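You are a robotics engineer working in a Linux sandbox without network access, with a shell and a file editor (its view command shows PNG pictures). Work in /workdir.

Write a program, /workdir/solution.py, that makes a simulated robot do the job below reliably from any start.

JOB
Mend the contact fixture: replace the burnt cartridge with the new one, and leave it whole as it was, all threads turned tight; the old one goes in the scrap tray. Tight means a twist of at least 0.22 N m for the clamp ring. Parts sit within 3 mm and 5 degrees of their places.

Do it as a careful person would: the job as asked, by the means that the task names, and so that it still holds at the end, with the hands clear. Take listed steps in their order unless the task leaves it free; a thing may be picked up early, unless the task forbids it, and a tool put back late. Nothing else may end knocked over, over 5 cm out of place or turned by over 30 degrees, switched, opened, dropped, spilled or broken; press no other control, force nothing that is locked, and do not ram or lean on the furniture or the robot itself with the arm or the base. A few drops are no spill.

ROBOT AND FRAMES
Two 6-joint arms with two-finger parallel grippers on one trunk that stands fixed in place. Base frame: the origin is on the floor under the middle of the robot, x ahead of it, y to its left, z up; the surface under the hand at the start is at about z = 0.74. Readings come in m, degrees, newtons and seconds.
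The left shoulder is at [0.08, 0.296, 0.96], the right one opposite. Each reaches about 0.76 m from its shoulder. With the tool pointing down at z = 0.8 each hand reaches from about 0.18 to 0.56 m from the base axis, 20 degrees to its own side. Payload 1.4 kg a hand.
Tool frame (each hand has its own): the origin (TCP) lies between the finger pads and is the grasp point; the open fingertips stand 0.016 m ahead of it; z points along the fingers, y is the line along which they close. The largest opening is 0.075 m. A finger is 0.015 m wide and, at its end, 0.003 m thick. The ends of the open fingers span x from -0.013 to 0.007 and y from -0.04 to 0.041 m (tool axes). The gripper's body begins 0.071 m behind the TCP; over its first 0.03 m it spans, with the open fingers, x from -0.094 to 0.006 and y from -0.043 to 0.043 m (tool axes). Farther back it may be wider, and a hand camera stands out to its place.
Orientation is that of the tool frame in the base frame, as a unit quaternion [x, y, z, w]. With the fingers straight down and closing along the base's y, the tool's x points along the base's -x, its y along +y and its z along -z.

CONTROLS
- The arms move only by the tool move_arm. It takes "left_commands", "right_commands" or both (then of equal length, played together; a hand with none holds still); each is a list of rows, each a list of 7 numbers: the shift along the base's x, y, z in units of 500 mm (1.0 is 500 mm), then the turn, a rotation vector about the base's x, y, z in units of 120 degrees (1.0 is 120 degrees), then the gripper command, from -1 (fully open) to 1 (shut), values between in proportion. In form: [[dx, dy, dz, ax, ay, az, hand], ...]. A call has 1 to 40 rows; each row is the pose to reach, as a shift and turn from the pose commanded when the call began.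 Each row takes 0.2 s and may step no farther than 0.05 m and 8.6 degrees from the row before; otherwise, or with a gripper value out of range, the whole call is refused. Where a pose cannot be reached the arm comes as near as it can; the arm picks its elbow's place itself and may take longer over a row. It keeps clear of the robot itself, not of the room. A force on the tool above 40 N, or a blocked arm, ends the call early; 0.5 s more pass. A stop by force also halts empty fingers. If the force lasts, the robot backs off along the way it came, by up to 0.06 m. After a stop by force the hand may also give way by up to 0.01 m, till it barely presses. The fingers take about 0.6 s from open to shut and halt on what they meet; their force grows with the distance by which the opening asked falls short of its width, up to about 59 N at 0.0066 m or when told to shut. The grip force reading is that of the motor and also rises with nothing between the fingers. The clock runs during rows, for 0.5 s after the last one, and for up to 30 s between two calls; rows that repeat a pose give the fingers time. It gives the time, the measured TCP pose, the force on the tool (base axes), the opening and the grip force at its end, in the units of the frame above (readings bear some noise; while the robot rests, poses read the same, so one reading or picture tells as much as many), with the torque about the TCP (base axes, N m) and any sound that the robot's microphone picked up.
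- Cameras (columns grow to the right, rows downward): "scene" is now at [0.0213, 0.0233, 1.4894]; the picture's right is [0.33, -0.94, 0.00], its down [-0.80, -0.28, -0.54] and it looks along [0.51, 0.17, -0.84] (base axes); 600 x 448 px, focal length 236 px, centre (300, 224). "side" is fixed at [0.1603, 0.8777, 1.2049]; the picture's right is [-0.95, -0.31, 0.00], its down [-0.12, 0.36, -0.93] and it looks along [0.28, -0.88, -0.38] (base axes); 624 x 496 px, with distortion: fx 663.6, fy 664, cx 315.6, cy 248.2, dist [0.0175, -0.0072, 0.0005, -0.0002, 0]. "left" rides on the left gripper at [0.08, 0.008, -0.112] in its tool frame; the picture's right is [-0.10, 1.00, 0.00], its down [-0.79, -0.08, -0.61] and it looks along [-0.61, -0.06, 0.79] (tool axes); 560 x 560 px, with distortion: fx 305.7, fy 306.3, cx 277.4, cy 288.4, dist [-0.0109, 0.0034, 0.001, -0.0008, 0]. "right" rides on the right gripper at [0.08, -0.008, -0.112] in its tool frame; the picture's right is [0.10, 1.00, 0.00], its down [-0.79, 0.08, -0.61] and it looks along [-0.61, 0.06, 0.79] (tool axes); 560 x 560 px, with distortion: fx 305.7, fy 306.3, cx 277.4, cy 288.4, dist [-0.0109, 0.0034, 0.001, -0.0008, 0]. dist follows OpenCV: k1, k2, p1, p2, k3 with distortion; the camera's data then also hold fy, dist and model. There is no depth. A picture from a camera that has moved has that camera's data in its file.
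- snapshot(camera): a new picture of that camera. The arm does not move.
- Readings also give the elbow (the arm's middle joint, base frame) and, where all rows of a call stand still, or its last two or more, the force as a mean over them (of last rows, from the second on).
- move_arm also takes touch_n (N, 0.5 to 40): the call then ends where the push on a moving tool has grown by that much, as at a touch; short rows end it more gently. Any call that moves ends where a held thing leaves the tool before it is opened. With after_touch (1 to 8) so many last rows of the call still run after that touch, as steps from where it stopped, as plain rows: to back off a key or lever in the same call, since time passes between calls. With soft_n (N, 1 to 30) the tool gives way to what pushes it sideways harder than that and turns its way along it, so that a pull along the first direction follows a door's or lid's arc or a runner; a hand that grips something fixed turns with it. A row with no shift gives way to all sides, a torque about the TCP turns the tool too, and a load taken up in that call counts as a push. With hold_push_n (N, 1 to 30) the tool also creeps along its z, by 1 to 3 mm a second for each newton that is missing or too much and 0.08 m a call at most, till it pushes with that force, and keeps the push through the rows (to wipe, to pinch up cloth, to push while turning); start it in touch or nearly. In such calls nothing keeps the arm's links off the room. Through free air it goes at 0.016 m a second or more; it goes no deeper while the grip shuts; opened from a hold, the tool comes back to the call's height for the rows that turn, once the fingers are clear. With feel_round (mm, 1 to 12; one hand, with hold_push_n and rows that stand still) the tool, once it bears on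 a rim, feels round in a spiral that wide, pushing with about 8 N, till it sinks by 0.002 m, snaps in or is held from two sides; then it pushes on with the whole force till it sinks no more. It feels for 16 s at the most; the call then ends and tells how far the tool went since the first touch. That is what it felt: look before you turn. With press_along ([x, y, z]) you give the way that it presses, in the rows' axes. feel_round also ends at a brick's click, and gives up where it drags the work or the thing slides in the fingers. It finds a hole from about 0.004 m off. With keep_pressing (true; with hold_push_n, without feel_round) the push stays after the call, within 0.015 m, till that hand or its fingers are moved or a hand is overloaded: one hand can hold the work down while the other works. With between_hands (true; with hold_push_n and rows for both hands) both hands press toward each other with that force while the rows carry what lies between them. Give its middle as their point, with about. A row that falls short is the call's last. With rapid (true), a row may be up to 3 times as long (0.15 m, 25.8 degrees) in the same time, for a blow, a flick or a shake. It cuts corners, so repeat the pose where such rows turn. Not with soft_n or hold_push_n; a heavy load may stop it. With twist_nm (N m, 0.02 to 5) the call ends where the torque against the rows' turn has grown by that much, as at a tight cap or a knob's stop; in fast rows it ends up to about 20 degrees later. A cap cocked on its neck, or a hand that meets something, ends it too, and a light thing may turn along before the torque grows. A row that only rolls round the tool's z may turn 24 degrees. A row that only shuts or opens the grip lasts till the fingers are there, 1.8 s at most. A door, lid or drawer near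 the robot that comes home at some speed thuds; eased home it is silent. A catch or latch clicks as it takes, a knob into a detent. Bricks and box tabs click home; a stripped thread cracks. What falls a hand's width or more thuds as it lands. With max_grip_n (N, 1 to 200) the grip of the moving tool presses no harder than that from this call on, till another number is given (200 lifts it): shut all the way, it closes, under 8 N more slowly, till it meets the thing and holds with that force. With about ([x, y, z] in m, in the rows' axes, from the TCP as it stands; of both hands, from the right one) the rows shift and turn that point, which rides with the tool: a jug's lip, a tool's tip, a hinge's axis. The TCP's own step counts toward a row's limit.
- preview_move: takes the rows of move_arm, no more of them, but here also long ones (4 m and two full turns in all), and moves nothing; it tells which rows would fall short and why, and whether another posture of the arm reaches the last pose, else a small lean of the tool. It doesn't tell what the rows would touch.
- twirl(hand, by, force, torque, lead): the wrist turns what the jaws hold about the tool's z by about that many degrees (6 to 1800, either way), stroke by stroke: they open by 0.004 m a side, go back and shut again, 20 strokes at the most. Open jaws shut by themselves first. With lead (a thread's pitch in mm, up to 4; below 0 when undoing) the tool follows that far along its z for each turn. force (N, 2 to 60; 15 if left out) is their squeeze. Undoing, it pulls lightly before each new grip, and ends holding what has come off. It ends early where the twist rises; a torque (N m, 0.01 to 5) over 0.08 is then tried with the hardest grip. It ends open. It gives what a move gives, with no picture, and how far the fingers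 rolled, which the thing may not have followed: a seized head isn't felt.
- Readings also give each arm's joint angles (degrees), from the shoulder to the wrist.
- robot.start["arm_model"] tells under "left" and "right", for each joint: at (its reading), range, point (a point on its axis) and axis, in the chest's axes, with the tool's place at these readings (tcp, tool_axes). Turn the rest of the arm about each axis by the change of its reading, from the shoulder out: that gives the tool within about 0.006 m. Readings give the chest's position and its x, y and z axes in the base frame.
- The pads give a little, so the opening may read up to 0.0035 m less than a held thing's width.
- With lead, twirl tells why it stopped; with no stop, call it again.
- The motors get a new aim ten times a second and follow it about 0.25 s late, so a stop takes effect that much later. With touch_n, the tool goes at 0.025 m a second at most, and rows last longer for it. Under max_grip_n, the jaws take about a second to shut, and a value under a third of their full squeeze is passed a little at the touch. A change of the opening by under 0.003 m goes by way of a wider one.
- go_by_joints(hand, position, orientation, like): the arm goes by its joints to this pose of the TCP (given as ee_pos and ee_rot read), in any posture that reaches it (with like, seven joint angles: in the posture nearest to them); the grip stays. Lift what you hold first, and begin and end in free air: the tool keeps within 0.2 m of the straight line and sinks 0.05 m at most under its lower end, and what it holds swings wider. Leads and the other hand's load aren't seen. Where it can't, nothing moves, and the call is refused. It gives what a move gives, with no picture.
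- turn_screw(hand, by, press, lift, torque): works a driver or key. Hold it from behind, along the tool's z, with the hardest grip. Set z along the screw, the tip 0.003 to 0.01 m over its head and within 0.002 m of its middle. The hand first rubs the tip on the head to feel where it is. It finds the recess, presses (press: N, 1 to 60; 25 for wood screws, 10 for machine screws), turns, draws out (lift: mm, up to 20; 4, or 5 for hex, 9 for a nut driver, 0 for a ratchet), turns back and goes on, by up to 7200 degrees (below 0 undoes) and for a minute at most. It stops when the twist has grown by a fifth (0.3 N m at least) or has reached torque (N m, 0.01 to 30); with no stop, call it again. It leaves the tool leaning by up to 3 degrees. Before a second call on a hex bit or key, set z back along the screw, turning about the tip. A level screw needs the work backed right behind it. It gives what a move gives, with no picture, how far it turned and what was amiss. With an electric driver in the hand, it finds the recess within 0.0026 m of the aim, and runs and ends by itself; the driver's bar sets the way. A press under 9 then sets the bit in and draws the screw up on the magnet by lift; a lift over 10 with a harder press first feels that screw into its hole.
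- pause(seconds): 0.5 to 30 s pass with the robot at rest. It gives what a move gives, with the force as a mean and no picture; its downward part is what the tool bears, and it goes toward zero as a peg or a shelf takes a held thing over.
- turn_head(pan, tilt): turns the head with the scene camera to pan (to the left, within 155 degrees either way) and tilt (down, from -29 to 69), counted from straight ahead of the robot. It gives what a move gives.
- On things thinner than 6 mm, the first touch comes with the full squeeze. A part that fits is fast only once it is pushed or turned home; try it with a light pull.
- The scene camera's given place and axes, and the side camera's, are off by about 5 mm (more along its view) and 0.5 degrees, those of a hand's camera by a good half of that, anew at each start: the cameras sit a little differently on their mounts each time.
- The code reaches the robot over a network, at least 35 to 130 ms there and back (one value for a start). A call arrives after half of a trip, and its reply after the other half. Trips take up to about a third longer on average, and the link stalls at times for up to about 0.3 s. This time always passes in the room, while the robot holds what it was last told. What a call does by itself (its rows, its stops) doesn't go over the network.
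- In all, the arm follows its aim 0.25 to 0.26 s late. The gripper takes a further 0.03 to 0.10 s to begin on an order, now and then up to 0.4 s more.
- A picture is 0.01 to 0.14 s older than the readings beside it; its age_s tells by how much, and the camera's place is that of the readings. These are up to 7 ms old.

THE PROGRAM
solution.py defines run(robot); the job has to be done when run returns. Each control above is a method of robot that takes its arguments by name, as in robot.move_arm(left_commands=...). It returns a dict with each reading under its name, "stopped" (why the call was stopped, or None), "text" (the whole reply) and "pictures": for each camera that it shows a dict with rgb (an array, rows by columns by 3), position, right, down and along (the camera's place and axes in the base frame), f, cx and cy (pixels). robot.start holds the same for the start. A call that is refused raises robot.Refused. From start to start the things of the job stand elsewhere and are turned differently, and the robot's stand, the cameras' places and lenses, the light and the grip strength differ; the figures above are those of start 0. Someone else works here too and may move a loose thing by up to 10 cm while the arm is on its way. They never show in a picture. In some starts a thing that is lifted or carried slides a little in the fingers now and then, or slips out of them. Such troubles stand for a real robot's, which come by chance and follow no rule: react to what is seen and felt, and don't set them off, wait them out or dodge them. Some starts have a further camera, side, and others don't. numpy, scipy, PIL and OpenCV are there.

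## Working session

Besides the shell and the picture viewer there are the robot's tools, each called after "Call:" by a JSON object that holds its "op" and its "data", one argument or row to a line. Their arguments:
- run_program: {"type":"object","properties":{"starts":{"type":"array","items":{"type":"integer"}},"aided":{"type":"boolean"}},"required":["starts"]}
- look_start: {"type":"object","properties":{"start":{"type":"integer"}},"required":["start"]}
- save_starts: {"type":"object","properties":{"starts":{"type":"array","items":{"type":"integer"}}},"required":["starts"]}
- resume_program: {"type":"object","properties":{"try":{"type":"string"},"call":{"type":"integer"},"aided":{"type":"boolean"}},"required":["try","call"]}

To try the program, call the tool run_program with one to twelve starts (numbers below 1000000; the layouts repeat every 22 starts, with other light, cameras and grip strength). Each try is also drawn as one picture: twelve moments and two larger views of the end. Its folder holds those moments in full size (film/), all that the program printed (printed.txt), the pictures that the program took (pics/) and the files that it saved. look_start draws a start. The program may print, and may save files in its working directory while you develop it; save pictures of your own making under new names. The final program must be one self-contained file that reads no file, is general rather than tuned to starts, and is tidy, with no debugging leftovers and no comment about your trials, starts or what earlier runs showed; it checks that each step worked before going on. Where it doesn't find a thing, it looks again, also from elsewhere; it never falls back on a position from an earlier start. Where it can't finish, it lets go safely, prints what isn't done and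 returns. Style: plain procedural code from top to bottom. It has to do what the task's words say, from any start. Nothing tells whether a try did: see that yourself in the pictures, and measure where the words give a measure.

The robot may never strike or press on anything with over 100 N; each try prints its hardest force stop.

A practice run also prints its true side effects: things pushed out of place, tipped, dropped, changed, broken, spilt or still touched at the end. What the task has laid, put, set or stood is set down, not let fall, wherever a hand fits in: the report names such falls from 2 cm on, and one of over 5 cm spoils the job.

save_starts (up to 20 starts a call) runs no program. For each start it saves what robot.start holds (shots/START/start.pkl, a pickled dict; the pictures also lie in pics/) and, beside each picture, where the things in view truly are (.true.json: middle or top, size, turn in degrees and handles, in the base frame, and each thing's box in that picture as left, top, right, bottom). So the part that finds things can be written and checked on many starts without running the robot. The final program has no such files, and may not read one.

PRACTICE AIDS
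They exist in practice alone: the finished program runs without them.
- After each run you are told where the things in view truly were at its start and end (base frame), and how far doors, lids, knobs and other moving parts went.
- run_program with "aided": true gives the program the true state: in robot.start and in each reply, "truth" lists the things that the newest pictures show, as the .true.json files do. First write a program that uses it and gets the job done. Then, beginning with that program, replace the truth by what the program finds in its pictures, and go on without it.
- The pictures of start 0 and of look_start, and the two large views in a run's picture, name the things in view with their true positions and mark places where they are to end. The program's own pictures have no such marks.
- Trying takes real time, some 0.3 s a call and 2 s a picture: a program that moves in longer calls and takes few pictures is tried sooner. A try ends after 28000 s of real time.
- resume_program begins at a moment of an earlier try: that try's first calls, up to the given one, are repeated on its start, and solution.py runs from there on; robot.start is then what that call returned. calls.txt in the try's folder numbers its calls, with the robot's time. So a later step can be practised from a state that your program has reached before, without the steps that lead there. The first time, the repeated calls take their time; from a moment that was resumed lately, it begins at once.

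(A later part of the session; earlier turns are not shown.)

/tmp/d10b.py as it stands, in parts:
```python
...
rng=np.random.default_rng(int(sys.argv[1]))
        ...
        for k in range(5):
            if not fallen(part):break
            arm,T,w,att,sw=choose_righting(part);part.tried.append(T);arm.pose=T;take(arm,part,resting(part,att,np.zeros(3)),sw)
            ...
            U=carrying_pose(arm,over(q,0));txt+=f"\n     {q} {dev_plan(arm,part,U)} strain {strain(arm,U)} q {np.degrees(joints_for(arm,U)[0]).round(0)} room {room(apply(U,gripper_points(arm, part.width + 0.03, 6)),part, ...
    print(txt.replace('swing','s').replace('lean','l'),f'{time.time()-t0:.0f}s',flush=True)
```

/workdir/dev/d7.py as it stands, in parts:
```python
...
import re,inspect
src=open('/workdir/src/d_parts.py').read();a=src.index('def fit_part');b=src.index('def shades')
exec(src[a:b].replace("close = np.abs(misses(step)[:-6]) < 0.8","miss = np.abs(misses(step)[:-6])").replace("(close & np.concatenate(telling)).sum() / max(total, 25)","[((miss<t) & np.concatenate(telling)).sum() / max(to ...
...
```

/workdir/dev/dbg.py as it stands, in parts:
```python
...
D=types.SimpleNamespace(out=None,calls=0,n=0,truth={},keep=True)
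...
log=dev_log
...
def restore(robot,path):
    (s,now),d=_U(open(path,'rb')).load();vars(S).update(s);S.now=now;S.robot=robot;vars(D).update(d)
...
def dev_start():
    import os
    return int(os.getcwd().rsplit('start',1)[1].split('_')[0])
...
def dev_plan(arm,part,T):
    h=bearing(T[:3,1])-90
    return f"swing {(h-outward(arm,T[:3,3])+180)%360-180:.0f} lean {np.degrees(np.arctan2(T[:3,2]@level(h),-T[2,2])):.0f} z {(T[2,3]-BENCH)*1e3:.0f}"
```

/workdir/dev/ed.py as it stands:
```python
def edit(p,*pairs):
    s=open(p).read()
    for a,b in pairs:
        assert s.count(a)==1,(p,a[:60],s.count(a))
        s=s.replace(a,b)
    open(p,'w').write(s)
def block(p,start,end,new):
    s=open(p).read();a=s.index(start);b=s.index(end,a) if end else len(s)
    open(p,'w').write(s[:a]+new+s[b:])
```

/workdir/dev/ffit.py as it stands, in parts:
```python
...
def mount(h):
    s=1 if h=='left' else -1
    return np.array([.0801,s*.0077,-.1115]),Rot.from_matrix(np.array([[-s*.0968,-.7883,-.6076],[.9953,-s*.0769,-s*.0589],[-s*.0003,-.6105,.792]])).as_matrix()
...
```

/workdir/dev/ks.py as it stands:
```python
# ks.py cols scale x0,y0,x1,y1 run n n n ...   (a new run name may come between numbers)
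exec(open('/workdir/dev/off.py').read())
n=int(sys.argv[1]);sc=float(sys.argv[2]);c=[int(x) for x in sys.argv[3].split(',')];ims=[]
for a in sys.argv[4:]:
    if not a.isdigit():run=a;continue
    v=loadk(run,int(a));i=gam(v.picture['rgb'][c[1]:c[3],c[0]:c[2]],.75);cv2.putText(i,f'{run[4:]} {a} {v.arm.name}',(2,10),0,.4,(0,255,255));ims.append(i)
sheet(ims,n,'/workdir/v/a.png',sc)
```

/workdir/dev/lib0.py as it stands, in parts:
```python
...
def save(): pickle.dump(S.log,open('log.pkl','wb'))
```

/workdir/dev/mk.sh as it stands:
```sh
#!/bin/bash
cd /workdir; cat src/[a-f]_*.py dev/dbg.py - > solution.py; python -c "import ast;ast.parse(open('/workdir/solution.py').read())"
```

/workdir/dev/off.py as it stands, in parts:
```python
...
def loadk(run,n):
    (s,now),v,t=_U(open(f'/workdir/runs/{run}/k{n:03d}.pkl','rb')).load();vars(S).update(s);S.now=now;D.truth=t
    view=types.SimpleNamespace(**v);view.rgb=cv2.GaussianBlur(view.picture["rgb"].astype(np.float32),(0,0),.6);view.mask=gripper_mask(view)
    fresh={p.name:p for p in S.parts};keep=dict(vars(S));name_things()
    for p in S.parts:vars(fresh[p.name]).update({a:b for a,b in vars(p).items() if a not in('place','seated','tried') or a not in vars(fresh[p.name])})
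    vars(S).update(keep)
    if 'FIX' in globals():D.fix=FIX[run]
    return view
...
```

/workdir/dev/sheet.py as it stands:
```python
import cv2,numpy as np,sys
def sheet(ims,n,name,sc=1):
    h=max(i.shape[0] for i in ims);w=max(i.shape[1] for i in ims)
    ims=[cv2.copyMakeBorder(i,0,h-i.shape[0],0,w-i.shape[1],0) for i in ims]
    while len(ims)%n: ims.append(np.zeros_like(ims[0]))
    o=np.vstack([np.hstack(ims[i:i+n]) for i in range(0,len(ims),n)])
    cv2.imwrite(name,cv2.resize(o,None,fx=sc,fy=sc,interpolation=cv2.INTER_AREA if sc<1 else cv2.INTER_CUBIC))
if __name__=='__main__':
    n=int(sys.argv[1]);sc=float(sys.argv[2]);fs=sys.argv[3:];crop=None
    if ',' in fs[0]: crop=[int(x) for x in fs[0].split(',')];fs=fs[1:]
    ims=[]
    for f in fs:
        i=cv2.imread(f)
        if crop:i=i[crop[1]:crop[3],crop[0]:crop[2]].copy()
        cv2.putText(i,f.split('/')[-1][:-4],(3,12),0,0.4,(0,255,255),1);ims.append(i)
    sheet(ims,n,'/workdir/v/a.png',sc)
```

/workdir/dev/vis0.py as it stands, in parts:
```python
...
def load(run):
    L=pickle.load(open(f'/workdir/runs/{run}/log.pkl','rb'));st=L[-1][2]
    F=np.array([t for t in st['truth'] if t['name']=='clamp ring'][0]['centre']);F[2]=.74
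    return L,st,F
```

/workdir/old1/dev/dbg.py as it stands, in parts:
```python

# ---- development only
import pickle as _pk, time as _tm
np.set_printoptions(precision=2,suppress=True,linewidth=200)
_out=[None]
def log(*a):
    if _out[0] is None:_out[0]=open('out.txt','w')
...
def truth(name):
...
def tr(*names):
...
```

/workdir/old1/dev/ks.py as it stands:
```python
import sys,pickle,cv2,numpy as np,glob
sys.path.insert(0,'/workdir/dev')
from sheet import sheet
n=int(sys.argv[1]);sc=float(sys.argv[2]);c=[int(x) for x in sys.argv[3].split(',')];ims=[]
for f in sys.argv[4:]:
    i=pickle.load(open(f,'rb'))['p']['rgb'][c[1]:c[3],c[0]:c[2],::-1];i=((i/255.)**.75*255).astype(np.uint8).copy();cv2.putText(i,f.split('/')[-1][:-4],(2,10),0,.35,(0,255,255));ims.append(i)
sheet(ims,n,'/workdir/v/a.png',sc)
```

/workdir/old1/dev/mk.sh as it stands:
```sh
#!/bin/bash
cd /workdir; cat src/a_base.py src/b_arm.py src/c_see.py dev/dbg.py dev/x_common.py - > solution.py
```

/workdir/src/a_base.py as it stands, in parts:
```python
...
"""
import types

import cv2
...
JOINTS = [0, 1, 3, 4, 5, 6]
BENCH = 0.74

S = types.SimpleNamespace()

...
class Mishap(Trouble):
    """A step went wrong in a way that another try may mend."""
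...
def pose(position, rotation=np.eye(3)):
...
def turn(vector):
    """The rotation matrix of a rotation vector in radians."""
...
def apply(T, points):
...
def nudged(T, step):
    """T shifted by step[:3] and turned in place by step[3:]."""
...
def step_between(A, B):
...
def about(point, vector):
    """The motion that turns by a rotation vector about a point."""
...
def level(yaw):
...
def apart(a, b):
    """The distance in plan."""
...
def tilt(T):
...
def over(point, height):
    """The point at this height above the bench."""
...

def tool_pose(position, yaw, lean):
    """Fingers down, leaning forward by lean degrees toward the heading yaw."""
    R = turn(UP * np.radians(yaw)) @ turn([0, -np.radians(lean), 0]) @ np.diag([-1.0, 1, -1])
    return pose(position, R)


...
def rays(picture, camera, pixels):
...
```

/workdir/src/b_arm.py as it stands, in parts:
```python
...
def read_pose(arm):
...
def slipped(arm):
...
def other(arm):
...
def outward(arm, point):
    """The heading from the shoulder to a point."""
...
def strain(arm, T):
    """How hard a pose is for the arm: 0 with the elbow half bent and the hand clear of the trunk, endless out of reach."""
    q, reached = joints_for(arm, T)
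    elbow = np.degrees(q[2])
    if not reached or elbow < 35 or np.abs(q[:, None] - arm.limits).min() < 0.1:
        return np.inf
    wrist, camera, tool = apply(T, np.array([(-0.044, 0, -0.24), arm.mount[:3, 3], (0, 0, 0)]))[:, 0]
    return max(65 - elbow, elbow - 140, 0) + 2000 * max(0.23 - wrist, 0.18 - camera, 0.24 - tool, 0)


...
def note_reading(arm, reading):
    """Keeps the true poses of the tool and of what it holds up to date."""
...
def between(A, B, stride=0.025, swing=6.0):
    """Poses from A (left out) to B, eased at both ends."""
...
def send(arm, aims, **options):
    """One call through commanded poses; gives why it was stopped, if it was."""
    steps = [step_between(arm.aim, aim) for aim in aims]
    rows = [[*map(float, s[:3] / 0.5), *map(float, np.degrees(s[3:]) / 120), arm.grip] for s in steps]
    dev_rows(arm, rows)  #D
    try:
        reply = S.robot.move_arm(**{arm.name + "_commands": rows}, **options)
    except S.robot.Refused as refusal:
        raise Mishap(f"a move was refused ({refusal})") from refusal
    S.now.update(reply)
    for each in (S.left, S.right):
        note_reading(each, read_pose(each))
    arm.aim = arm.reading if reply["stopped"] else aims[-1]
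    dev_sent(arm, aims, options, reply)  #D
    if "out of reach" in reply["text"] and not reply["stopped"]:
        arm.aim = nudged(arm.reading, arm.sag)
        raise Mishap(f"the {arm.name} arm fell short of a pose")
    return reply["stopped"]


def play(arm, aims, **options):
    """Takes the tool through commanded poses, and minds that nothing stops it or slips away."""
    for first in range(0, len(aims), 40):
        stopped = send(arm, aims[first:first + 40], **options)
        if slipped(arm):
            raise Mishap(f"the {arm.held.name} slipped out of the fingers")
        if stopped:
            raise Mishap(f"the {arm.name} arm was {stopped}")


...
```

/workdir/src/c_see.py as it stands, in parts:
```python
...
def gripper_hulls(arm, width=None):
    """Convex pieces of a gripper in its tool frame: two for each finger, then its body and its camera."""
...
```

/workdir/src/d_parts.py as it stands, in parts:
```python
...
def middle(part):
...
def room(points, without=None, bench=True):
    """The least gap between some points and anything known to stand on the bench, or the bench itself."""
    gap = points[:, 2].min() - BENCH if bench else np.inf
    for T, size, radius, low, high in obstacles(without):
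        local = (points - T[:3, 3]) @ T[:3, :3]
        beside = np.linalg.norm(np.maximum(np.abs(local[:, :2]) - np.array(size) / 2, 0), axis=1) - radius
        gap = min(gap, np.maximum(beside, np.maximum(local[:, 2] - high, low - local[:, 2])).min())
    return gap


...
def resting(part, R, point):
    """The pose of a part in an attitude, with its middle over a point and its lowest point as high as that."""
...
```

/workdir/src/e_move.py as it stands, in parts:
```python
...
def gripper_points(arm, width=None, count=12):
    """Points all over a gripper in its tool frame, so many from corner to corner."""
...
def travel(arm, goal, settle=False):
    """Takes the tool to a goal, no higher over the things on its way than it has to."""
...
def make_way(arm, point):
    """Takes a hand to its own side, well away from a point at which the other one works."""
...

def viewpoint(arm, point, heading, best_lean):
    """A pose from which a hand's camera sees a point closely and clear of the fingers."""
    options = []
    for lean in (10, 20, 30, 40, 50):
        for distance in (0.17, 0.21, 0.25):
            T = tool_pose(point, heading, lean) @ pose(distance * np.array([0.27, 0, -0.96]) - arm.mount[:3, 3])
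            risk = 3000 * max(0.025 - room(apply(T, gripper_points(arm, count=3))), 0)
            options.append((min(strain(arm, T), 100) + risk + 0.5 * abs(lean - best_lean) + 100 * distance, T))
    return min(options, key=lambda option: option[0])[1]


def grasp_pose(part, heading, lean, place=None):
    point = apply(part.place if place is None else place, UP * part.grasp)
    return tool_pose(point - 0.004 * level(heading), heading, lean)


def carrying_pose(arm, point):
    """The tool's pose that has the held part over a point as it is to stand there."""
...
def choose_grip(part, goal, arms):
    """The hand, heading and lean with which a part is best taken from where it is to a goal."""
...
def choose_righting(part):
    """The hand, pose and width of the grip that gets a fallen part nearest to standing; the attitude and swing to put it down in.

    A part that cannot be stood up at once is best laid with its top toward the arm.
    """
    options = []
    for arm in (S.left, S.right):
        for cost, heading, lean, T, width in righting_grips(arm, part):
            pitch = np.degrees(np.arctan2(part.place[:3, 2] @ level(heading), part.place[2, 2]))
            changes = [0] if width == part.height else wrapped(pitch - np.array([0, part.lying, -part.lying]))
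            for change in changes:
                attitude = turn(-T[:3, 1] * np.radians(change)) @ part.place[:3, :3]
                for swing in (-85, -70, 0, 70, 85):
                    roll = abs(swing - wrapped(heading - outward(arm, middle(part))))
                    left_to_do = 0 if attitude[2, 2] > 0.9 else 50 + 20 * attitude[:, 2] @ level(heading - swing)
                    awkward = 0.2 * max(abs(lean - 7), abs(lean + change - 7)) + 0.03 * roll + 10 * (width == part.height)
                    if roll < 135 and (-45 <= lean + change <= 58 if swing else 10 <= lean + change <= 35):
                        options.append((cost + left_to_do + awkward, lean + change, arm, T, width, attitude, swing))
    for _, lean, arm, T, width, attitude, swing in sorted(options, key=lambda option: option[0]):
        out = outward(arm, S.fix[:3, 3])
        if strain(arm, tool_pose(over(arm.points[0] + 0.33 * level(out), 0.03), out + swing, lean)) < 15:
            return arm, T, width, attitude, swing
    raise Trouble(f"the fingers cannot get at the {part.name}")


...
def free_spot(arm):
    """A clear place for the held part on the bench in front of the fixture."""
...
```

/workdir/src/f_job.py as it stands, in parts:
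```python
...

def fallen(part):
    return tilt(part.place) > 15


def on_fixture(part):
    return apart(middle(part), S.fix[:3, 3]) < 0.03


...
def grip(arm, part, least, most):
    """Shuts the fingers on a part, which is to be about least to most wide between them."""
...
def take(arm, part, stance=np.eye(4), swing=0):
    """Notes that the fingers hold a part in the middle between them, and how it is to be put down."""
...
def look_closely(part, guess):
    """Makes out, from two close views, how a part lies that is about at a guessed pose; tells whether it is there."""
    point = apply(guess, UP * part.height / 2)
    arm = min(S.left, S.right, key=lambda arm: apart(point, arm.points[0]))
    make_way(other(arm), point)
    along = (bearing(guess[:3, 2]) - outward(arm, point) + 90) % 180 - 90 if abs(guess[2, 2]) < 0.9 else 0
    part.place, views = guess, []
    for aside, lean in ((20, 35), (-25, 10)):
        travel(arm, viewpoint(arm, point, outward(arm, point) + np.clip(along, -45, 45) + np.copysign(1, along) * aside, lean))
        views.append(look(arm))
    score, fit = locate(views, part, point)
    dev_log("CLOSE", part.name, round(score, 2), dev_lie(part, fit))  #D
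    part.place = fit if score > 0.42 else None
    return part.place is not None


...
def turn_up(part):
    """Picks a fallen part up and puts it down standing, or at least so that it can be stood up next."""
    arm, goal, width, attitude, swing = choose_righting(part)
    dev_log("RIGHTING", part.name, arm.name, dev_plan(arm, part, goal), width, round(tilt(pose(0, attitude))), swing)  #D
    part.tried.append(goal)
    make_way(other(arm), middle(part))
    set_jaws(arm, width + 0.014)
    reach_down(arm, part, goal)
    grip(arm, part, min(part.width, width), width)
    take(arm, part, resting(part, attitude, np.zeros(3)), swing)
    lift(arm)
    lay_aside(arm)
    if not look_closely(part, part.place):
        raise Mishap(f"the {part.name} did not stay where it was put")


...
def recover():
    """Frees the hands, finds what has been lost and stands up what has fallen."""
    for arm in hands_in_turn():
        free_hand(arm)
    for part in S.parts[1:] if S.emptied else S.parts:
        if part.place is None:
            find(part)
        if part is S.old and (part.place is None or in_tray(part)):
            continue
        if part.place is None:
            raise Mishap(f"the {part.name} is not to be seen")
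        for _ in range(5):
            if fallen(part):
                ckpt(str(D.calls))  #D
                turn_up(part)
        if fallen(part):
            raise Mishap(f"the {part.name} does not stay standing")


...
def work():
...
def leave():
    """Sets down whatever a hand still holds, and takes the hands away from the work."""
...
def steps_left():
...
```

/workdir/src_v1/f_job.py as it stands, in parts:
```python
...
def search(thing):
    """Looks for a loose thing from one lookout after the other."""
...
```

```bash
cd /workdir; python dev/ks.py 3 0.7 0,0,560,560 027_start511 52 56 58 61 62 51; python - <<'E'
exec(open('/workdir/dev/off.py').read())
for n in (52,56,58,61,62):
    v=loadk('027_start511',n);print(n,v.camera[:3,3],v.arm.pose[:3,3],dev_plan(v.arm,None,v.arm.pose))
E
```

```text
52 [ 0.209 -0.186  1.095] [ 0.318 -0.181  1.012] swing -24 lean 16 z 272
56 [ 0.183 -0.207  1.096] [ 0.27  -0.204  0.991] swing -25 lean 3 z 251
58 [ 0.248 -0.291  1.059] [ 0.356 -0.316  0.979] swing -12 lean 18 z 239
61 [ 0.17  -0.334  0.902] [ 0.266 -0.304  0.808] swing 17 lean 10 z 68
62 [ 0.176 -0.279  0.901] [ 0.265 -0.323  0.806] swing -22 lean 10 z 66
```

View /workdir/v/a.png

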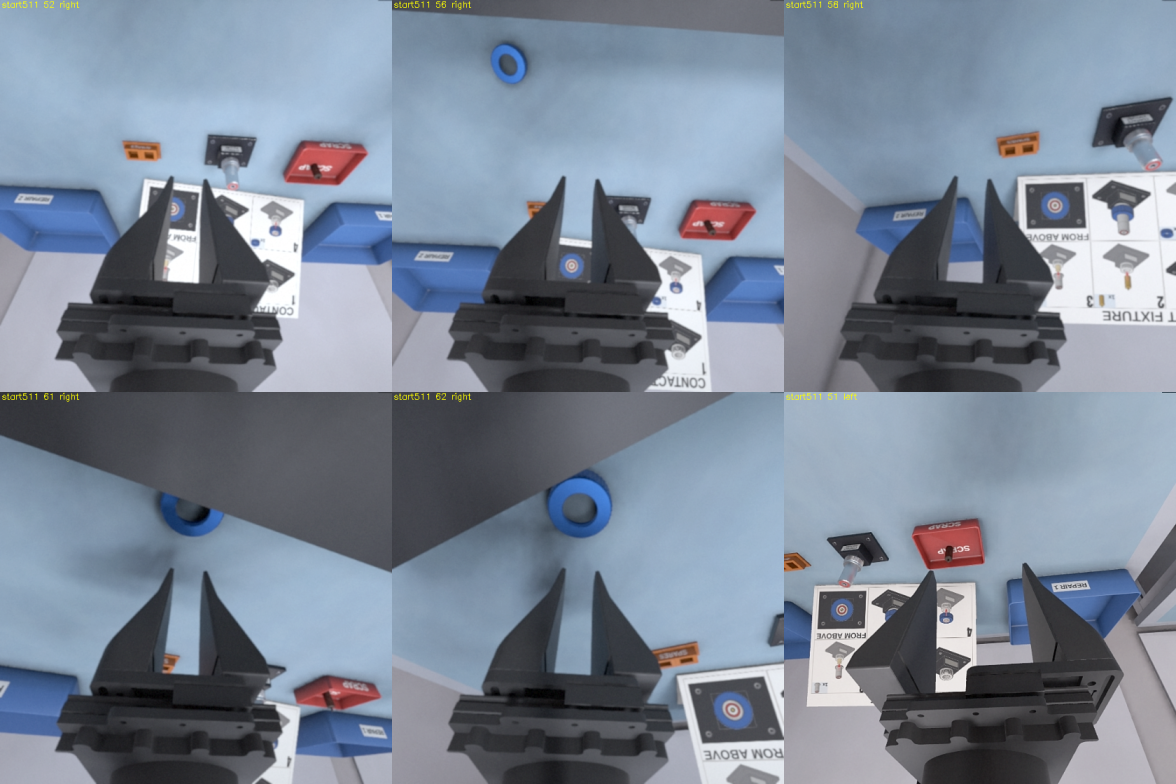

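```bash
cd /workdir; python - <<'E'
exec(open('/workdir/dev/off.py').read())
import os
def edge(run,n):
    v=loadk(run,n);rgb=v.rgb;px=[]
    for u in range(20,541,40):
        col=rgb[:260,u];g=np.log(col[:,2]+5)
        if col[2].mean()>0.6*v.arm.white.mean():continue
        d=g[4:]-g[:-4];k=np.argmax(d>0.25)
        if d[k]>0.25:k+=np.argmax(d[k:k+8]);px.append((u,k+2))
    if len(px)<5:return None
    r=rays(v.picture,v.camera,px);return v.camera[:3,3],np.median(r[:,0]/-r[:,2]),np.std(r[:,0]/-r[:,2])
for run,ns in (('027_start511',(55,56,61,62)),):
    for n in ns:print(n,edge(run,n))
for run in ('025_start400','025_start412','025_start418','025_start406'):
    E=[]
    for n in range(1,len(glob.glob(f'runs/{run}/k*.pkl'))+1):
        e=edge(run,n)
        if e and e[2]<.02:E.append((e[0][0],e[0][2],e[1]))
    E=np.array(E)
    if len(E)>1:
        # x0 = cx + s*(cz - z0)
        sol=np.linalg.lstsq(np.c_[np.ones(len(E)),E[:,2]],E[:,0]+E[:,2]*E[:,1],rcond=None);print(run,len(E),sol[0],E[:,2].round(2))
E
```

```text
55 None
56 (array([ 0.183, -0.207,  1.096]), np.float64(0.009461727296325205), np.float64(0.01847939039909221))
61 (array([ 0.17 , -0.334,  0.902]), np.float64(0.44242734708878423), np.float64(0.04086693969767676))
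62 (array([ 0.176, -0.279,  0.901]), np.float64(0.28786814464092086), np.float64(0.03354466895467899))
```

```bash
cd /workdir; tail -22 runs/024_start400/solution.py | cut -c1-220; python - <<'E'
import pickle,collections,re
R=sum((pickle.load(open(f'/workdir/runs/024_start{s}/prev.pkl','rb')) for s in range(400,404)),[])
print(len(R),[type(x) for x in R[0]])
c=collections.Counter(re.sub(r'[\d.]+','#',str(r[-1]))[:170] for r in R)
for k,v in c.most_common(8):print(v,k)
E
```

```text
def dev_lie(part,T):
    t=D.truth.get(part.name);m=apply(inverse(S.fix)@T,UP*part.height/2)
    return f"mid {(m*1e3).round(0)} tilt {tilt(T):.0f} top->{bearing(T[:3,2]):.0f}"+(f" err {((m-(np.array(t['centre'])-D.fix))*1e3).round(0)} true tilt {t['tilt']}" if t and hasattr(D,'fix') else '')
def dev_plan(arm,part,T):
    h=bearing(T[:3,1])-90
    return f"swing {(h-outward(arm,T[:3,3])+180)%360-180:.0f} lean {np.degrees(np.arctan2(T[:3,2]@level(h),-T[2,2])):.0f} z {(T[2,3]-BENCH)*1e3:.0f}"

def run(robot):
    S.robot, S.now, S.fix = robot, dict(robot.start), None
    S.left, S.right = new_arm("left"), new_arm("right")
    name_things();rng=np.random.default_rng(dev_start());out=[]
    for arm in(S.left,S.right):move(arm,tool_pose([0.3, arm.side * 0.3, BENCH + 0.21], -arm.side * 15, 15))
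    while len(out)<260:
        arm=(S.left,S.right)[len(out)%2];p=np.array([rng.uniform(.18,.45),arm.side*rng.uniform(-.15,.5),BENCH+rng.uniform(.015,.12)])
        sw,lean=rng.uniform(-125,125),rng.uniform(-45,58);T=tool_pose(p,outward(arm,p)+sw,lean)
        if strain(arm,T)==np.inf:continue
        mid=tool_pose(over(p,.15)*[1,1,1],outward(arm,p)+sw/2,15)
        rows=[[*map(float,s[:3]/.5),*map(float,np.degrees(s[3:])/120),-1.] for s in(step_between(arm.aim,U) for U in(nudged(arm.aim,step_between(arm.aim,T)/2),T))]
        try:t=robot.preview_move(**{arm.name+'_commands':rows})['text']
        except robot.Refused as e:t='REFUSED '+str(e)
        out.append((arm.name,T,sw,lean,joints_for(arm,T)[0],t))
    _pk.dump((out,S.left,S.right),open('prev.pkl','wb'))Traceback (most recent call last):
  File "<stdin>", line 2, in <module>
TypeError: can only concatenate list (not "tuple") to list
```

```bash
cd /workdir; cat > dev/d11.py <<'E'
exec(open('/workdir/dev/off.py').read())
import collections,re
R=[]
for s in range(400,404):
    out,S.left,S.right=pickle.load(open(f'/workdir/runs/024_start{s}/prev.pkl','rb'))
    for name,T,sw,lean,q,t in out:
        arm=getattr(S,name);m=re.search(r'row 2: ([^;)]*)',t)
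        R.append((arm,T,sw,lean,np.degrees(q),re.sub(r'\d+','#',m[1])[:50] if m else 'ok'))
print(collections.Counter(r[-1] for r in R).most_common(8))
def shelf(P):return np.hypot(np.maximum(P[:,0]-.185,0),np.maximum(P[:,2]-.87,0))+np.minimum(np.maximum(P[:,0]-.185,P[:,2]-.87),0)
rows=[]
for arm,T,sw,lean,q,why in R:
    if why!='ok' and 'body' not in why:continue
    H=gripper_hulls(arm,.075);P=apply(T,gripper_points(arm,.075,4))
    w=apply(T,np.array([(-.044,0,-.24),(-.044,0,-.17)]))
    rows.append((why!='ok',shelf(P).min(),shelf(apply(T,arm.given_mount[None,:3,3]))[0],w[0,0],shelf(w)[0],shelf(w)[1],np.hypot(*(w[0]-arm.points[0])[:2]),q[2],strain(arm,T),w[0,2],abs(w[0,1])))
A=np.array(rows);np.save('/tmp/A.npy',A);bad=A[:,0]>0;print(len(A),bad.sum())
def tab(k,edges,sel=slice(None)):
    B=A[sel];print(k,[(lo,int(((B[:,k]>=lo)&(B[:,k]<hi)&(B[:,0]>0)).sum()),int(((B[:,k]>=lo)&(B[:,k]<hi)).sum())) for lo,hi in zip(edges,edges[1:])])
tab(1,[-1,-.01,0,.005,.01,.015,.02,.03,.04,.06,1]);ok=A[:,1]>.012
tab(4,[-1,0,.02,.03,.04,.05,.06,.07,.08,.1,1],ok);tab(5,[-1,0,.02,.03,.04,.05,.06,.07,.08,.1,1],ok);tab(3,[0,.1,.14,.16,.18,.2,.22,.24,.26,1],ok);tab(7,[0,120,130,140,145,150,155,160,180],ok);tab(8,[0,.1,15,30,60,100,1e9])
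print(A[ok&bad].round(3)[:25])
E
python dev/d11.py
```

```text
[('ok', 858), ("the arm would meet the robot's body", 178), ('the arm would meet the other arm', 4)]
1036 178
1 [(-1, 172, 241), (-0.01, 4, 57), (0, 1, 19), (0.005, 0, 24), (0.01, 0, 27), (0.015, 0, 20), (0.02, 0, 49), (0.03, 1, 52), (0.04, 0, 84), (0.06, 0, 463)]
4 [(-1, 0, 0), (0, 0, 0), (0.02, 0, 0), (0.03, 0, 0), (0.04, 0, 0), (0.05, 0, 0), (0.06, 0, 0), (0.07, 0, 0), (0.08, 0, 5), (0.1, 1, 681)]
5 [(-1, 0, 0), (0, 0, 0), (0.02, 0, 0), (0.03, 0, 0), (0.04, 0, 0), (0.05, 0, 0), (0.06, 0, 1), (0.07, 0, 0), (0.08, 0, 7), (0.1, 1, 678)]
3 [(0, 0, 0), (0.1, 0, 0), (0.14, 0, 0), (0.16, 0, 2), (0.18, 1, 2), (0.2, 0, 5), (0.22, 0, 13), (0.24, 0, 33), (0.26, 0, 631)]
7 [(0, 0, 469), (120, 0, 93), (130, 0, 75), (140, 0, 23), (145, 0, 15), (150, 1, 8), (155, 0, 2), (160, 0, 1)]
8 [(0, 4, 586), (0.1, 3, 111), (15, 3, 44), (30, 17, 61), (60, 40, 78), (100, 111, 156)]
[[  1.      0.038   0.049   0.196   0.218   0.16    0.139 154.322  98.545   1.088   0.274]]
```

```bash
cd /workdir; cp -r src src_v2; python - <<'E'
exec(open('dev/ed.py').read())
edit('src/a_base.py',('BENCH = 0.74\n','BENCH = 0.74\nSTAND_FRONT, STAND_TOP = 0.185, 0.87\n'),
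('''def tool_pose(''','''def off_stand(points):
    """The least gap between some points and the robot's own stand."""
    return np.maximum(points[:, 0] - STAND_FRONT, points[:, 2] - STAND_TOP).min()


def tool_pose('''))
edit('src/b_arm.py',('the hand clear of the trunk, endless','the hand clear of the stand, endless'),
('''    wrist, camera, tool = apply(T, np.array([(-0.044, 0, -0.24), arm.mount[:3, 3], (0, 0, 0)]))[:, 0]
    return max(65 - elbow, elbow - 140, 0) + 2000 * max(0.23 - wrist, 0.18 - camera, 0.24 - tool, 0)
''','''    gap = off_stand(apply(T, np.vstack(gripper_hulls(arm))))
    return max(65 - elbow, elbow - 140, 4 * (elbow - 147), 0) + 5000 * max(0.015 - gap, 0)
'''),
('''        arm.aim = nudged(arm.reading, arm.sag)
        raise Mishap(f"the {arm.name} arm fell short of a pose")
    return reply["stopped"]
''','''        arm.aim = nudged(arm.reading, arm.sag)
        return "unable to reach a pose"
    return reply["stopped"]


def back_out(arm, way):
    """Takes the tool back over the last few poses of a way that it could not finish."""
    misses = [np.linalg.norm(step_between(T, arm.aim) * np.repeat([1, 0.2], 3)) for T in way]
    back = way[:max(np.argmin(misses), 1)][::-1][:5]
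    send(arm, between(arm.aim, back[0]) + back[1:])
'''),
('''def play(arm, aims, **options):
    """Takes the tool through commanded poses, and minds that nothing stops it or slips away."""
    for first in range(0, len(aims), 40):
        stopped = send(arm, aims[first:first + 40], **options)
        if slipped(arm):
            raise Mishap(f"the {arm.held.name} slipped out of the fingers")
        if stopped:
''','''def play(arm, aims):
    """Takes the tool through commanded poses, and minds that nothing stops it or slips away."""
    start = arm.aim
    for first in range(0, len(aims), 40):
        stopped = send(arm, aims[first:first + 40])
        if slipped(arm):
            raise Mishap(f"the {arm.held.name} slipped out of the fingers")
        if stopped == "unable to reach a pose":
            back_out(arm, [start] + aims)
        if stopped:
'''))
edit('src/d_parts.py',('''anything known to stand on the bench, or the bench itself."""
    gap = points[:, 2].min() - BENCH if bench else np.inf
''','''anything known to stand on the bench; with bench, also the bench and the stand."""
    gap = min(points[:, 2].min() - BENCH, off_stand(points)) if bench else np.inf
'''))
block('src/e_move.py','def viewpoint','def grasp_pose','''def viewpoint(arm, point, swing, best_lean):
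    """A pose from which a hand's camera sees a point closely and clear of the fingers, with its cost first."""
    options = []
    for lean in range(-30, 51, 10):
        for distance in (0.17, 0.21, 0.25):
            T = tool_pose(point, outward(arm, point) + swing, lean) @ pose(distance * np.array([0.27, 0, -0.96]) - arm.mount[:3, 3])
            sight = np.linspace(point, (T @ arm.mount)[:3, 3], 20)
            risk = 3000 * max(0.025 - min(room(apply(T, gripper_points(arm, count=3))), off_stand(sight)), 0)
            options.append((min(strain(arm, T), 500) + risk + 0.5 * abs(lean - best_lean) + 100 * distance, T))
    return min(options, key=lambda option: option[0])


''')
edit('src/f_job.py',('''    arm = min(S.left, S.right, key=lambda arm: apart(point, arm.points[0]))
    make_way(other(arm), point)
''','''    arm = min(S.left, S.right, key=lambda arm: viewpoint(arm, point, 0, 25)[0] + 100 * apart(point, arm.points[0]))
    make_way(other(arm), point)
'''),
('viewpoint(arm, point, outward(arm, point) + np.clip(along, -45, 45) + np.copysign(1, along) * aside, lean))','viewpoint(arm, point, np.clip(along, -45, 45) + np.copysign(1, along) * aside, lean)[1])'),
('''def on_fixture(part):''','''def awkward(part):
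    """Whether a part has fallen over, or stands too near the robot for an ordinary grip."""
    return tilt(part.place) > 15 or part.place[0, 3] < STAND_FRONT + 0.085


def on_fixture(part):'''),
('''def fallen(part):
    return tilt(part.place) > 15


''',''),
('''            if fallen(part):
                ckpt''','''            if awkward(part):
                ckpt'''),
('''        if fallen(part):
            raise''','''        if awkward(part):
            raise'''),
('"""Picks a fallen part up and puts it down standing, or at least so that it can be stood up next."""','"""Picks an awkward part up and puts it down standing on a clear place, or at least so that it can be stood up next."""'))
edit('src/e_move.py',('awkward = 0.2','effort = 0.2'),('left_to_do + awkward','left_to_do + effort'))
E
grep -n 'play(.*=' src/*; sed -i 's/not fallen(part)/not awkward(part)/' dev/d10.py /tmp/d10b.py
cat > dev/d12.py <<'E'
exec(open('/workdir/dev/off.py').read())
import time
loadk('027_start511',56);rng=np.random.default_rng(int(sys.argv[1]));S.left.held=S.right.held=None
for trial in range(int(sys.argv[2])):
    part=[S.ring,S.barrel,S.new][trial%3];keep=part.place;part.tried=[]
    p=np.array([rng.uniform(.205,.28),rng.uniform(-.4,.4),BENCH])
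    R=[np.eye(3),turn([np.pi,0,0])][int(rng.random()<.4)] if part is S.ring else turn(level(rng.uniform(0,360))*np.radians(part.lying))
    part.place=resting(part,R,p);txt=f'{part.name[:5]} {p[:2].round(2)} t{tilt(part.place):.0f}';t0=time.time();point=middle(part)
    arm=min(S.left,S.right,key=lambda arm:viewpoint(arm,point,0,25)[0]+100*apart(point,arm.points[0]))
    for sw,l in((20,35),(-25,10),(65,35)):c,T=viewpoint(arm,point,sw,l);txt+=f' {arm.name[0]}{c:.0f}/{strain(arm,T):.0f}'
    try:
        for k in range(5):
            if not awkward(part):break
            arm,T,w,att,sw=choose_righting(part);part.tried.append(T);arm.pose=T;take(arm,part,resting(part,att,np.zeros(3)),sw)
            txt+=f' | {arm.name[0]} {dev_plan(arm,part,T)} e{strain(arm,T):.0f} g{off_stand(apply(T,gripper_points(arm,w+.014)))*1e3:.0f}'
            q=free_spot(arm);U=carrying_pose(arm,q);part.place=U@arm.in_hand;arm.held=None;txt+=f' >t{tilt(part.place):.0f}'
        a,h,l=choose_grip(part,over(S.fix[:3,3],.09),(S.left,S.right));txt+=f' PICK e{strain(a,grasp_pose(part,h,l)):.0f}'
    except Trouble as e:txt+=' TROUBLE '+str(e)
    part.place=keep;print(txt.replace('swing ','s').replace('lean ','l').replace(' z ',' z'),f'{time.time()-t0:.0f}s',flush=True)
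E
dev/mk.sh </dev/null; export OMP_NUM_THREADS=1 OPENBLAS_NUM_THREADS=1; (timeout 500 python dev/d12.py 1 12 > /tmp/p1 2>&1 & timeout 500 python dev/d12.py 2 12 > /tmp/p2 2>&1; wait); cat /tmp/p1 /tmp/p2 | cut -c1-190
```

```text
clamp [0.24 0.36] t180 l34/0 l31/0 l35/2 | l s-59 l-38 z16 e0 g31 >t90 | l s-84 l-38 z29 e0 g26 >t0 PICK e0 4s
guide [ 0.28 -0.15] t96 r28/0 r17/0 r20/0 | r s27 l-38 z20 e0 g66 >t0 PICK e0 2s
new c [ 0.27 -0.07] t90 r28/0 r22/0 r20/0 | l s-11 l10 z16 e0 g20 >t90 | r s-84 l52 z15 e0 g70 >t0 PICK e0 3s
clamp [0.21 0.2 ] t0 l53/0 l64/0 l53/0 | l s30 l-14 z19 e16 g12 >t0 PICK e0 2s
guide [0.23 0.23] t96 l44/0 l27/0 l40/0 | l s39 l-38 z20 e0 g33 >t0 PICK e0 2s
new c [ 0.24 -0.29] t90 r40/0 r27/0 r40/1 | r s51 l-38 z16 e0 g36 >t0 PICK e0 2s
clamp [ 0.22 -0.19] t0 r44/0 r36/0 r32/4 | r s-59 l-20 z19 e0 g14 >t0 PICK e0 2s
guide [ 0.23 -0.01] t96 r46/0 r31/0 r24/0 | r s-67 l-14 z22 e0 g15 >t96 | r s5 l52 z19 e7 g68 >t0 PICK e0 3s
new c [0.28 0.18] t90 l34/0 l17/0 l34/0 | l s-47 l10 z16 e1 g31 >t90 | r s-84 l52 z15 e0 g70 >t0 PICK e0 3s
clamp [ 0.23 -0.27] t0 r43/0 r31/0 r44/0 | r s-30 l-20 z19 e0 g16 >t0 PICK e0 2s
guide [ 0.24 -0.31] t96 r40/0 r28/0 r38/1 | r s46 l-14 z22 e0 g17 >t96 | r s-5 l52 z19 e7 g52 >t0 PICK e0 3s
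new c [0.26 0.09] t90 l34/0 l23/0 l34/0 | l s107 l-8 z16 e0 g16 >t90 | l s-109 l-32 z17 e2 g15 >t0 PICK e0 3s
clamp [ 0.22 -0.16] t0 r44/0 r31/0 r28/0 | r s-59 l-20 z19 e0 g16 >t0 PICK e0 3s
guide [0.21 0.08] t96 l48/0 l216/101 l48/0 | r s-76 l-14 z21 e19 g9 >t96 | r s-72 l52 z19 e0 g82 >t0 PICK e0 3s
new c [ 0.22 -0.36] t90 r44/0 r30/0 r42/0 | r s27 l-38 z16 e0 g26 >t0 PICK e0 2s
clamp [0.25 0.05] t180 l34/0 l30/0 l34/0 | l s-61 l52 z15 e0 g20 >t90 | l s-71 l52 z27 e0 g126 >t0 PICK e0 5s
guide [0.24 0.14] t96 l40/0 l40/0 l44/0 | l s-78 l52 z19 e32 g9 >t0 PICK e0 2s
new c [0.25 0.37] t90 l34/0 l22/0 l33/0 | l s45 l-14 z16 e0 g19 >t90 | r s85 l-38 z16 e0 g40 >t0 PICK e0 3s
clamp [ 0.23 -0.25] t180 r43/0 r31/0 r40/2 | r s-59 l-38 z16 e0 g21 >t90 | r s-84 l-38 z29 e0 g186 >t0 PICK e0 7s
guide [0.24 0.31] t96 l40/0 l31/0 l38/0 | l s5 l-20 z21 e0 g19 >t96 | r s-20 l10 z21 e0 g55 >t96 | r s-0 l52 z19 e4 g64 >t0 PICK e0 4s
new c [0.23 0.34] t90 l40/0 l27/0 l55/0 | l s-23 l-26 z16 e0 g20 >t90 | r s81 l-38 z16 e0 g23 >t0 PICK e0 3s
clamp [ 0.26 -0.31] t180 r34/0 r22/0 r34/0 | r s89 l-38 z16 e0 g18 >t90 | r s84 l-38 z29 e0 g120 >t0 PICK e0 4s
guide [0.22 0.31] t96 l44/0 l36/0 l52/0 | l s-29 l-14 z21 e35 g11 >t96 | l s-72 l52 z19 e0 g113 >t0 PICK e0 3s
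new c [0.27 0.12] t90 l34/0 l17/0 l34/0 | l s-84 l46 z15 e0 g35 >t0 PICK e0 2s
```

```bash
cd /workdir; python - <<'E'
exec(open('dev/ed.py').read())
block('src/e_move.py','def viewpoint','def grasp_pose','''def viewpoint(arm, point, best_swing, best_lean):
    """A pose from which a hand's camera sees a point closely and clear of the fingers, with its cost first."""
    options, fingers = [], gripper_points(arm, count=3)
    for swing, lean, distance in itertools.product({best_swing, 0, -best_swing}, range(-30, 51, 10), (0.17, 0.21, 0.25)):
        T = tool_pose(point, outward(arm, point) + swing, lean) @ pose(distance * np.array([0.27, 0, -0.96]) - arm.mount[:3, 3])
        sight = np.linspace(point, (T @ arm.mount)[:3, 3], 20)
        risk = 3000 * max(0.025 - min(room(apply(T, fingers)), off_stand(sight)), 0)
        options.append((strain(arm, T) + risk + 0.5 * abs(lean - best_lean) + abs(swing - best_swing) + 100 * distance, T))
    return min(options, key=lambda option: option[0])


''')
edit('src/a_base.py',('import types\n','import itertools\nimport types\n'))
E
ls runs/027_start511/ck*; dev/mk.sh <<'E'

def run(robot):
    restore(robot,'/workdir/runs/027_start511/ck_225.pkl');S.now.update({a:b for a,b in robot.start.items() if a not in('pictures',)});D.calls=235
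    for arm in(S.left,S.right):note_reading(arm,read_pose(arm))
    S.right.aim=S.right.reading;S.right.grip=1.0;S.left.aim=S.left.reading;S.ring.place=None
    try:
        recover();work()
    except Trouble as e:print('TROUBLE',e)
    leave();print(steps_left())
E
```

```text
runs/027_start511/ck_110.pkl
runs/027_start511/ck_137.pkl
runs/027_start511/ck_163.pkl
runs/027_start511/ck_193.pkl
runs/027_start511/ck_225.pkl
runs/027_start511/ck_30.pkl
```

Call:
{"op": "resume_program", "data": {
  "try": "027_start511",
  "call": 235,
  "aided": true
}}

```text
start 511: the program ran to its end; ended at 673 s after 172 calls; force stops 0; side effects: none; picture: runs/028_start511/film.png
truly, at the start (base frame, m): new cartridge middle [0.488, -0.011, 0.76], turned -139.0 degrees; guide barrel middle [0.48, -0.1, 0.814], turned -90.0 degrees; clamp ring middle [0.48, -0.1, 0.79], turned -90.0 degrees; scrap tray top [0.49, 0.1, 0.744], turned -90.0 degrees; scrap tray middle [0.49, 0.1, 0.754], turned -90.0 degrees; spares holder middle [0.49, -0.28, 0.749], turned -90.0 degrees
truly, at the end (base frame, m): new cartridge middle [0.48, -0.1, 0.794], turned -147.0 degrees; guide barrel middle [0.48, -0.1, 0.814], turned -89.0 degrees; clamp ring middle [0.48, -0.1, 0.79], turned -86.0 degrees; burnt cartridge middle [0.504, 0.093, 0.764], turned -71.0 degrees; scrap tray top [0.49, 0.1, 0.744], turned -90.0 degrees; spares holder middle [0.49, -0.28, 0.749], turned -90.0 degrees; scrap tray middle [0.49, 0.1, 0.754], turned -90.0 degrees
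[]
```

```bash
cd /workdir; grep -E 'MISHAP|TROUBLE|STOP|FAR|CLOSE|RIGHTING|again|touched|PICK|twists|TEXT|down' runs/028_start511/out.txt | cut -c1-170; cat > dev/rehearse2.py <<'E'

_run=run;_lift=lift
def run(robot):
    # practice only: one deliberate drop at a chosen place, to rehearse the recovery
    n=dev_start();rng=np.random.default_rng(n)
    D.where=[('clamp ring',1),('guide barrel',1),('clamp ring',2),('new cartridge',1),('guide barrel',2),('clamp ring',2)][n%6]
    D.spot=(rng.uniform(.24,.33),rng.uniform(-.25,.25),rng.uniform(.06,.1));D.tip=rng.uniform(-25,25)
    _run(robot)
def lift(arm):
    _lift(arm)
    if D.where==(arm.held.name,D.takes[arm.held.name]):
        D.where=None;x,y,z=D.spot;y=arm.side*min(max(arm.side*y,-.05),.2)
        make_way(other(arm),np.array([x,y,0]))
        T=carrying_pose(arm,over([x,y],z));travel(arm,about(T[:3,3],T[:3,1]*np.radians(abs(D.tip)))@T)
        log('DROP',arm.held.name,arm.held.place[:3,3]);arm.grip=-1.0;send(arm,[arm.aim]*4);arm.grip=1.0;play(arm,[arm.aim]*6)
E
dev/mk.sh < dev/rehearse2.py
```

```text
[408s c261] FAR clamp ring [(np.float64(0.73), 'mid [-269. -209.    8.] tilt 0 top->0 err [-2. -3. -1.] true tilt 0'), (np.float64(0.51), 'mid [-281. -200.   22.] tilt 90
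[419s c266] CLOSE clamp ring 0.73 mid [-273. -210.    8.] tilt 0 top->0 err [-6. -4. -1.] true tilt 0
[419s c266] RIGHTING clamp ring right swing 59 lean -20 z 19 0.0448 0 70
[428s c270]   again 0.7 [ 0.   2.   0.   0.   0.  13.8] mid [-273. -208.    8.] tilt 0 top->0 err [-6. -2. -1.] true tilt 0
[439s c278]    touched [ 0.6  0.  -4.1 -0.4  0.6 -0. ] w 58.9 g 0.0 F [0.8, 2.5, 12.0] T [0.21, 0.09, -0.17] off [ 0.1 -1.5  8.5 -0.9  0.5 -0.2]
[454s c291]    down [-0.4  0.6  1.5  0.3 -0.1 -0.4] w 44.1 g 44.6 F [-1.0, -0.6, 5.4] T [0.17, 0.04, 0.0] off [-1.  -0.3 11.4  0.  -0.1 -0.4]
[466s c299] CLOSE clamp ring 0.82 mid [-122.  -14.    8.] tilt 0 top->0 err [-0. -0. -1.] true tilt 0
[466s c299] PICK clamp ring right 0 22
[502s c324]   down [ 0.1  0.  46.3] clamp foot [ 0.   0.  46.5] tilt 0 yaw -68.0 w 44.3 g 44.5 F [-0.2, -0.2, 7.3] T [0.04, 0.15, -0.03] off [-2.4 -0.7  9.8  0.1  0.2 -0.
[646s c387] STOP right stopped in row 4 (right hand): the torque grew by the amount asked; the commanded pose is now the measured one w 43.9 g 43.4 F [2.1, 0.1, -4.1] T [
[655s c395] twists [0, 0, 0.15, 0.22, 0.21, 0.32, 0.31, 0.42, 0.47, 0.52] 31 w 43.9 g 42.9 F [0.4, -1.0, 1.7] T [-0.02, -0.24, 0.52] off [-1.1 -1.2 -0.1 -0.5  0.   4.1]
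```

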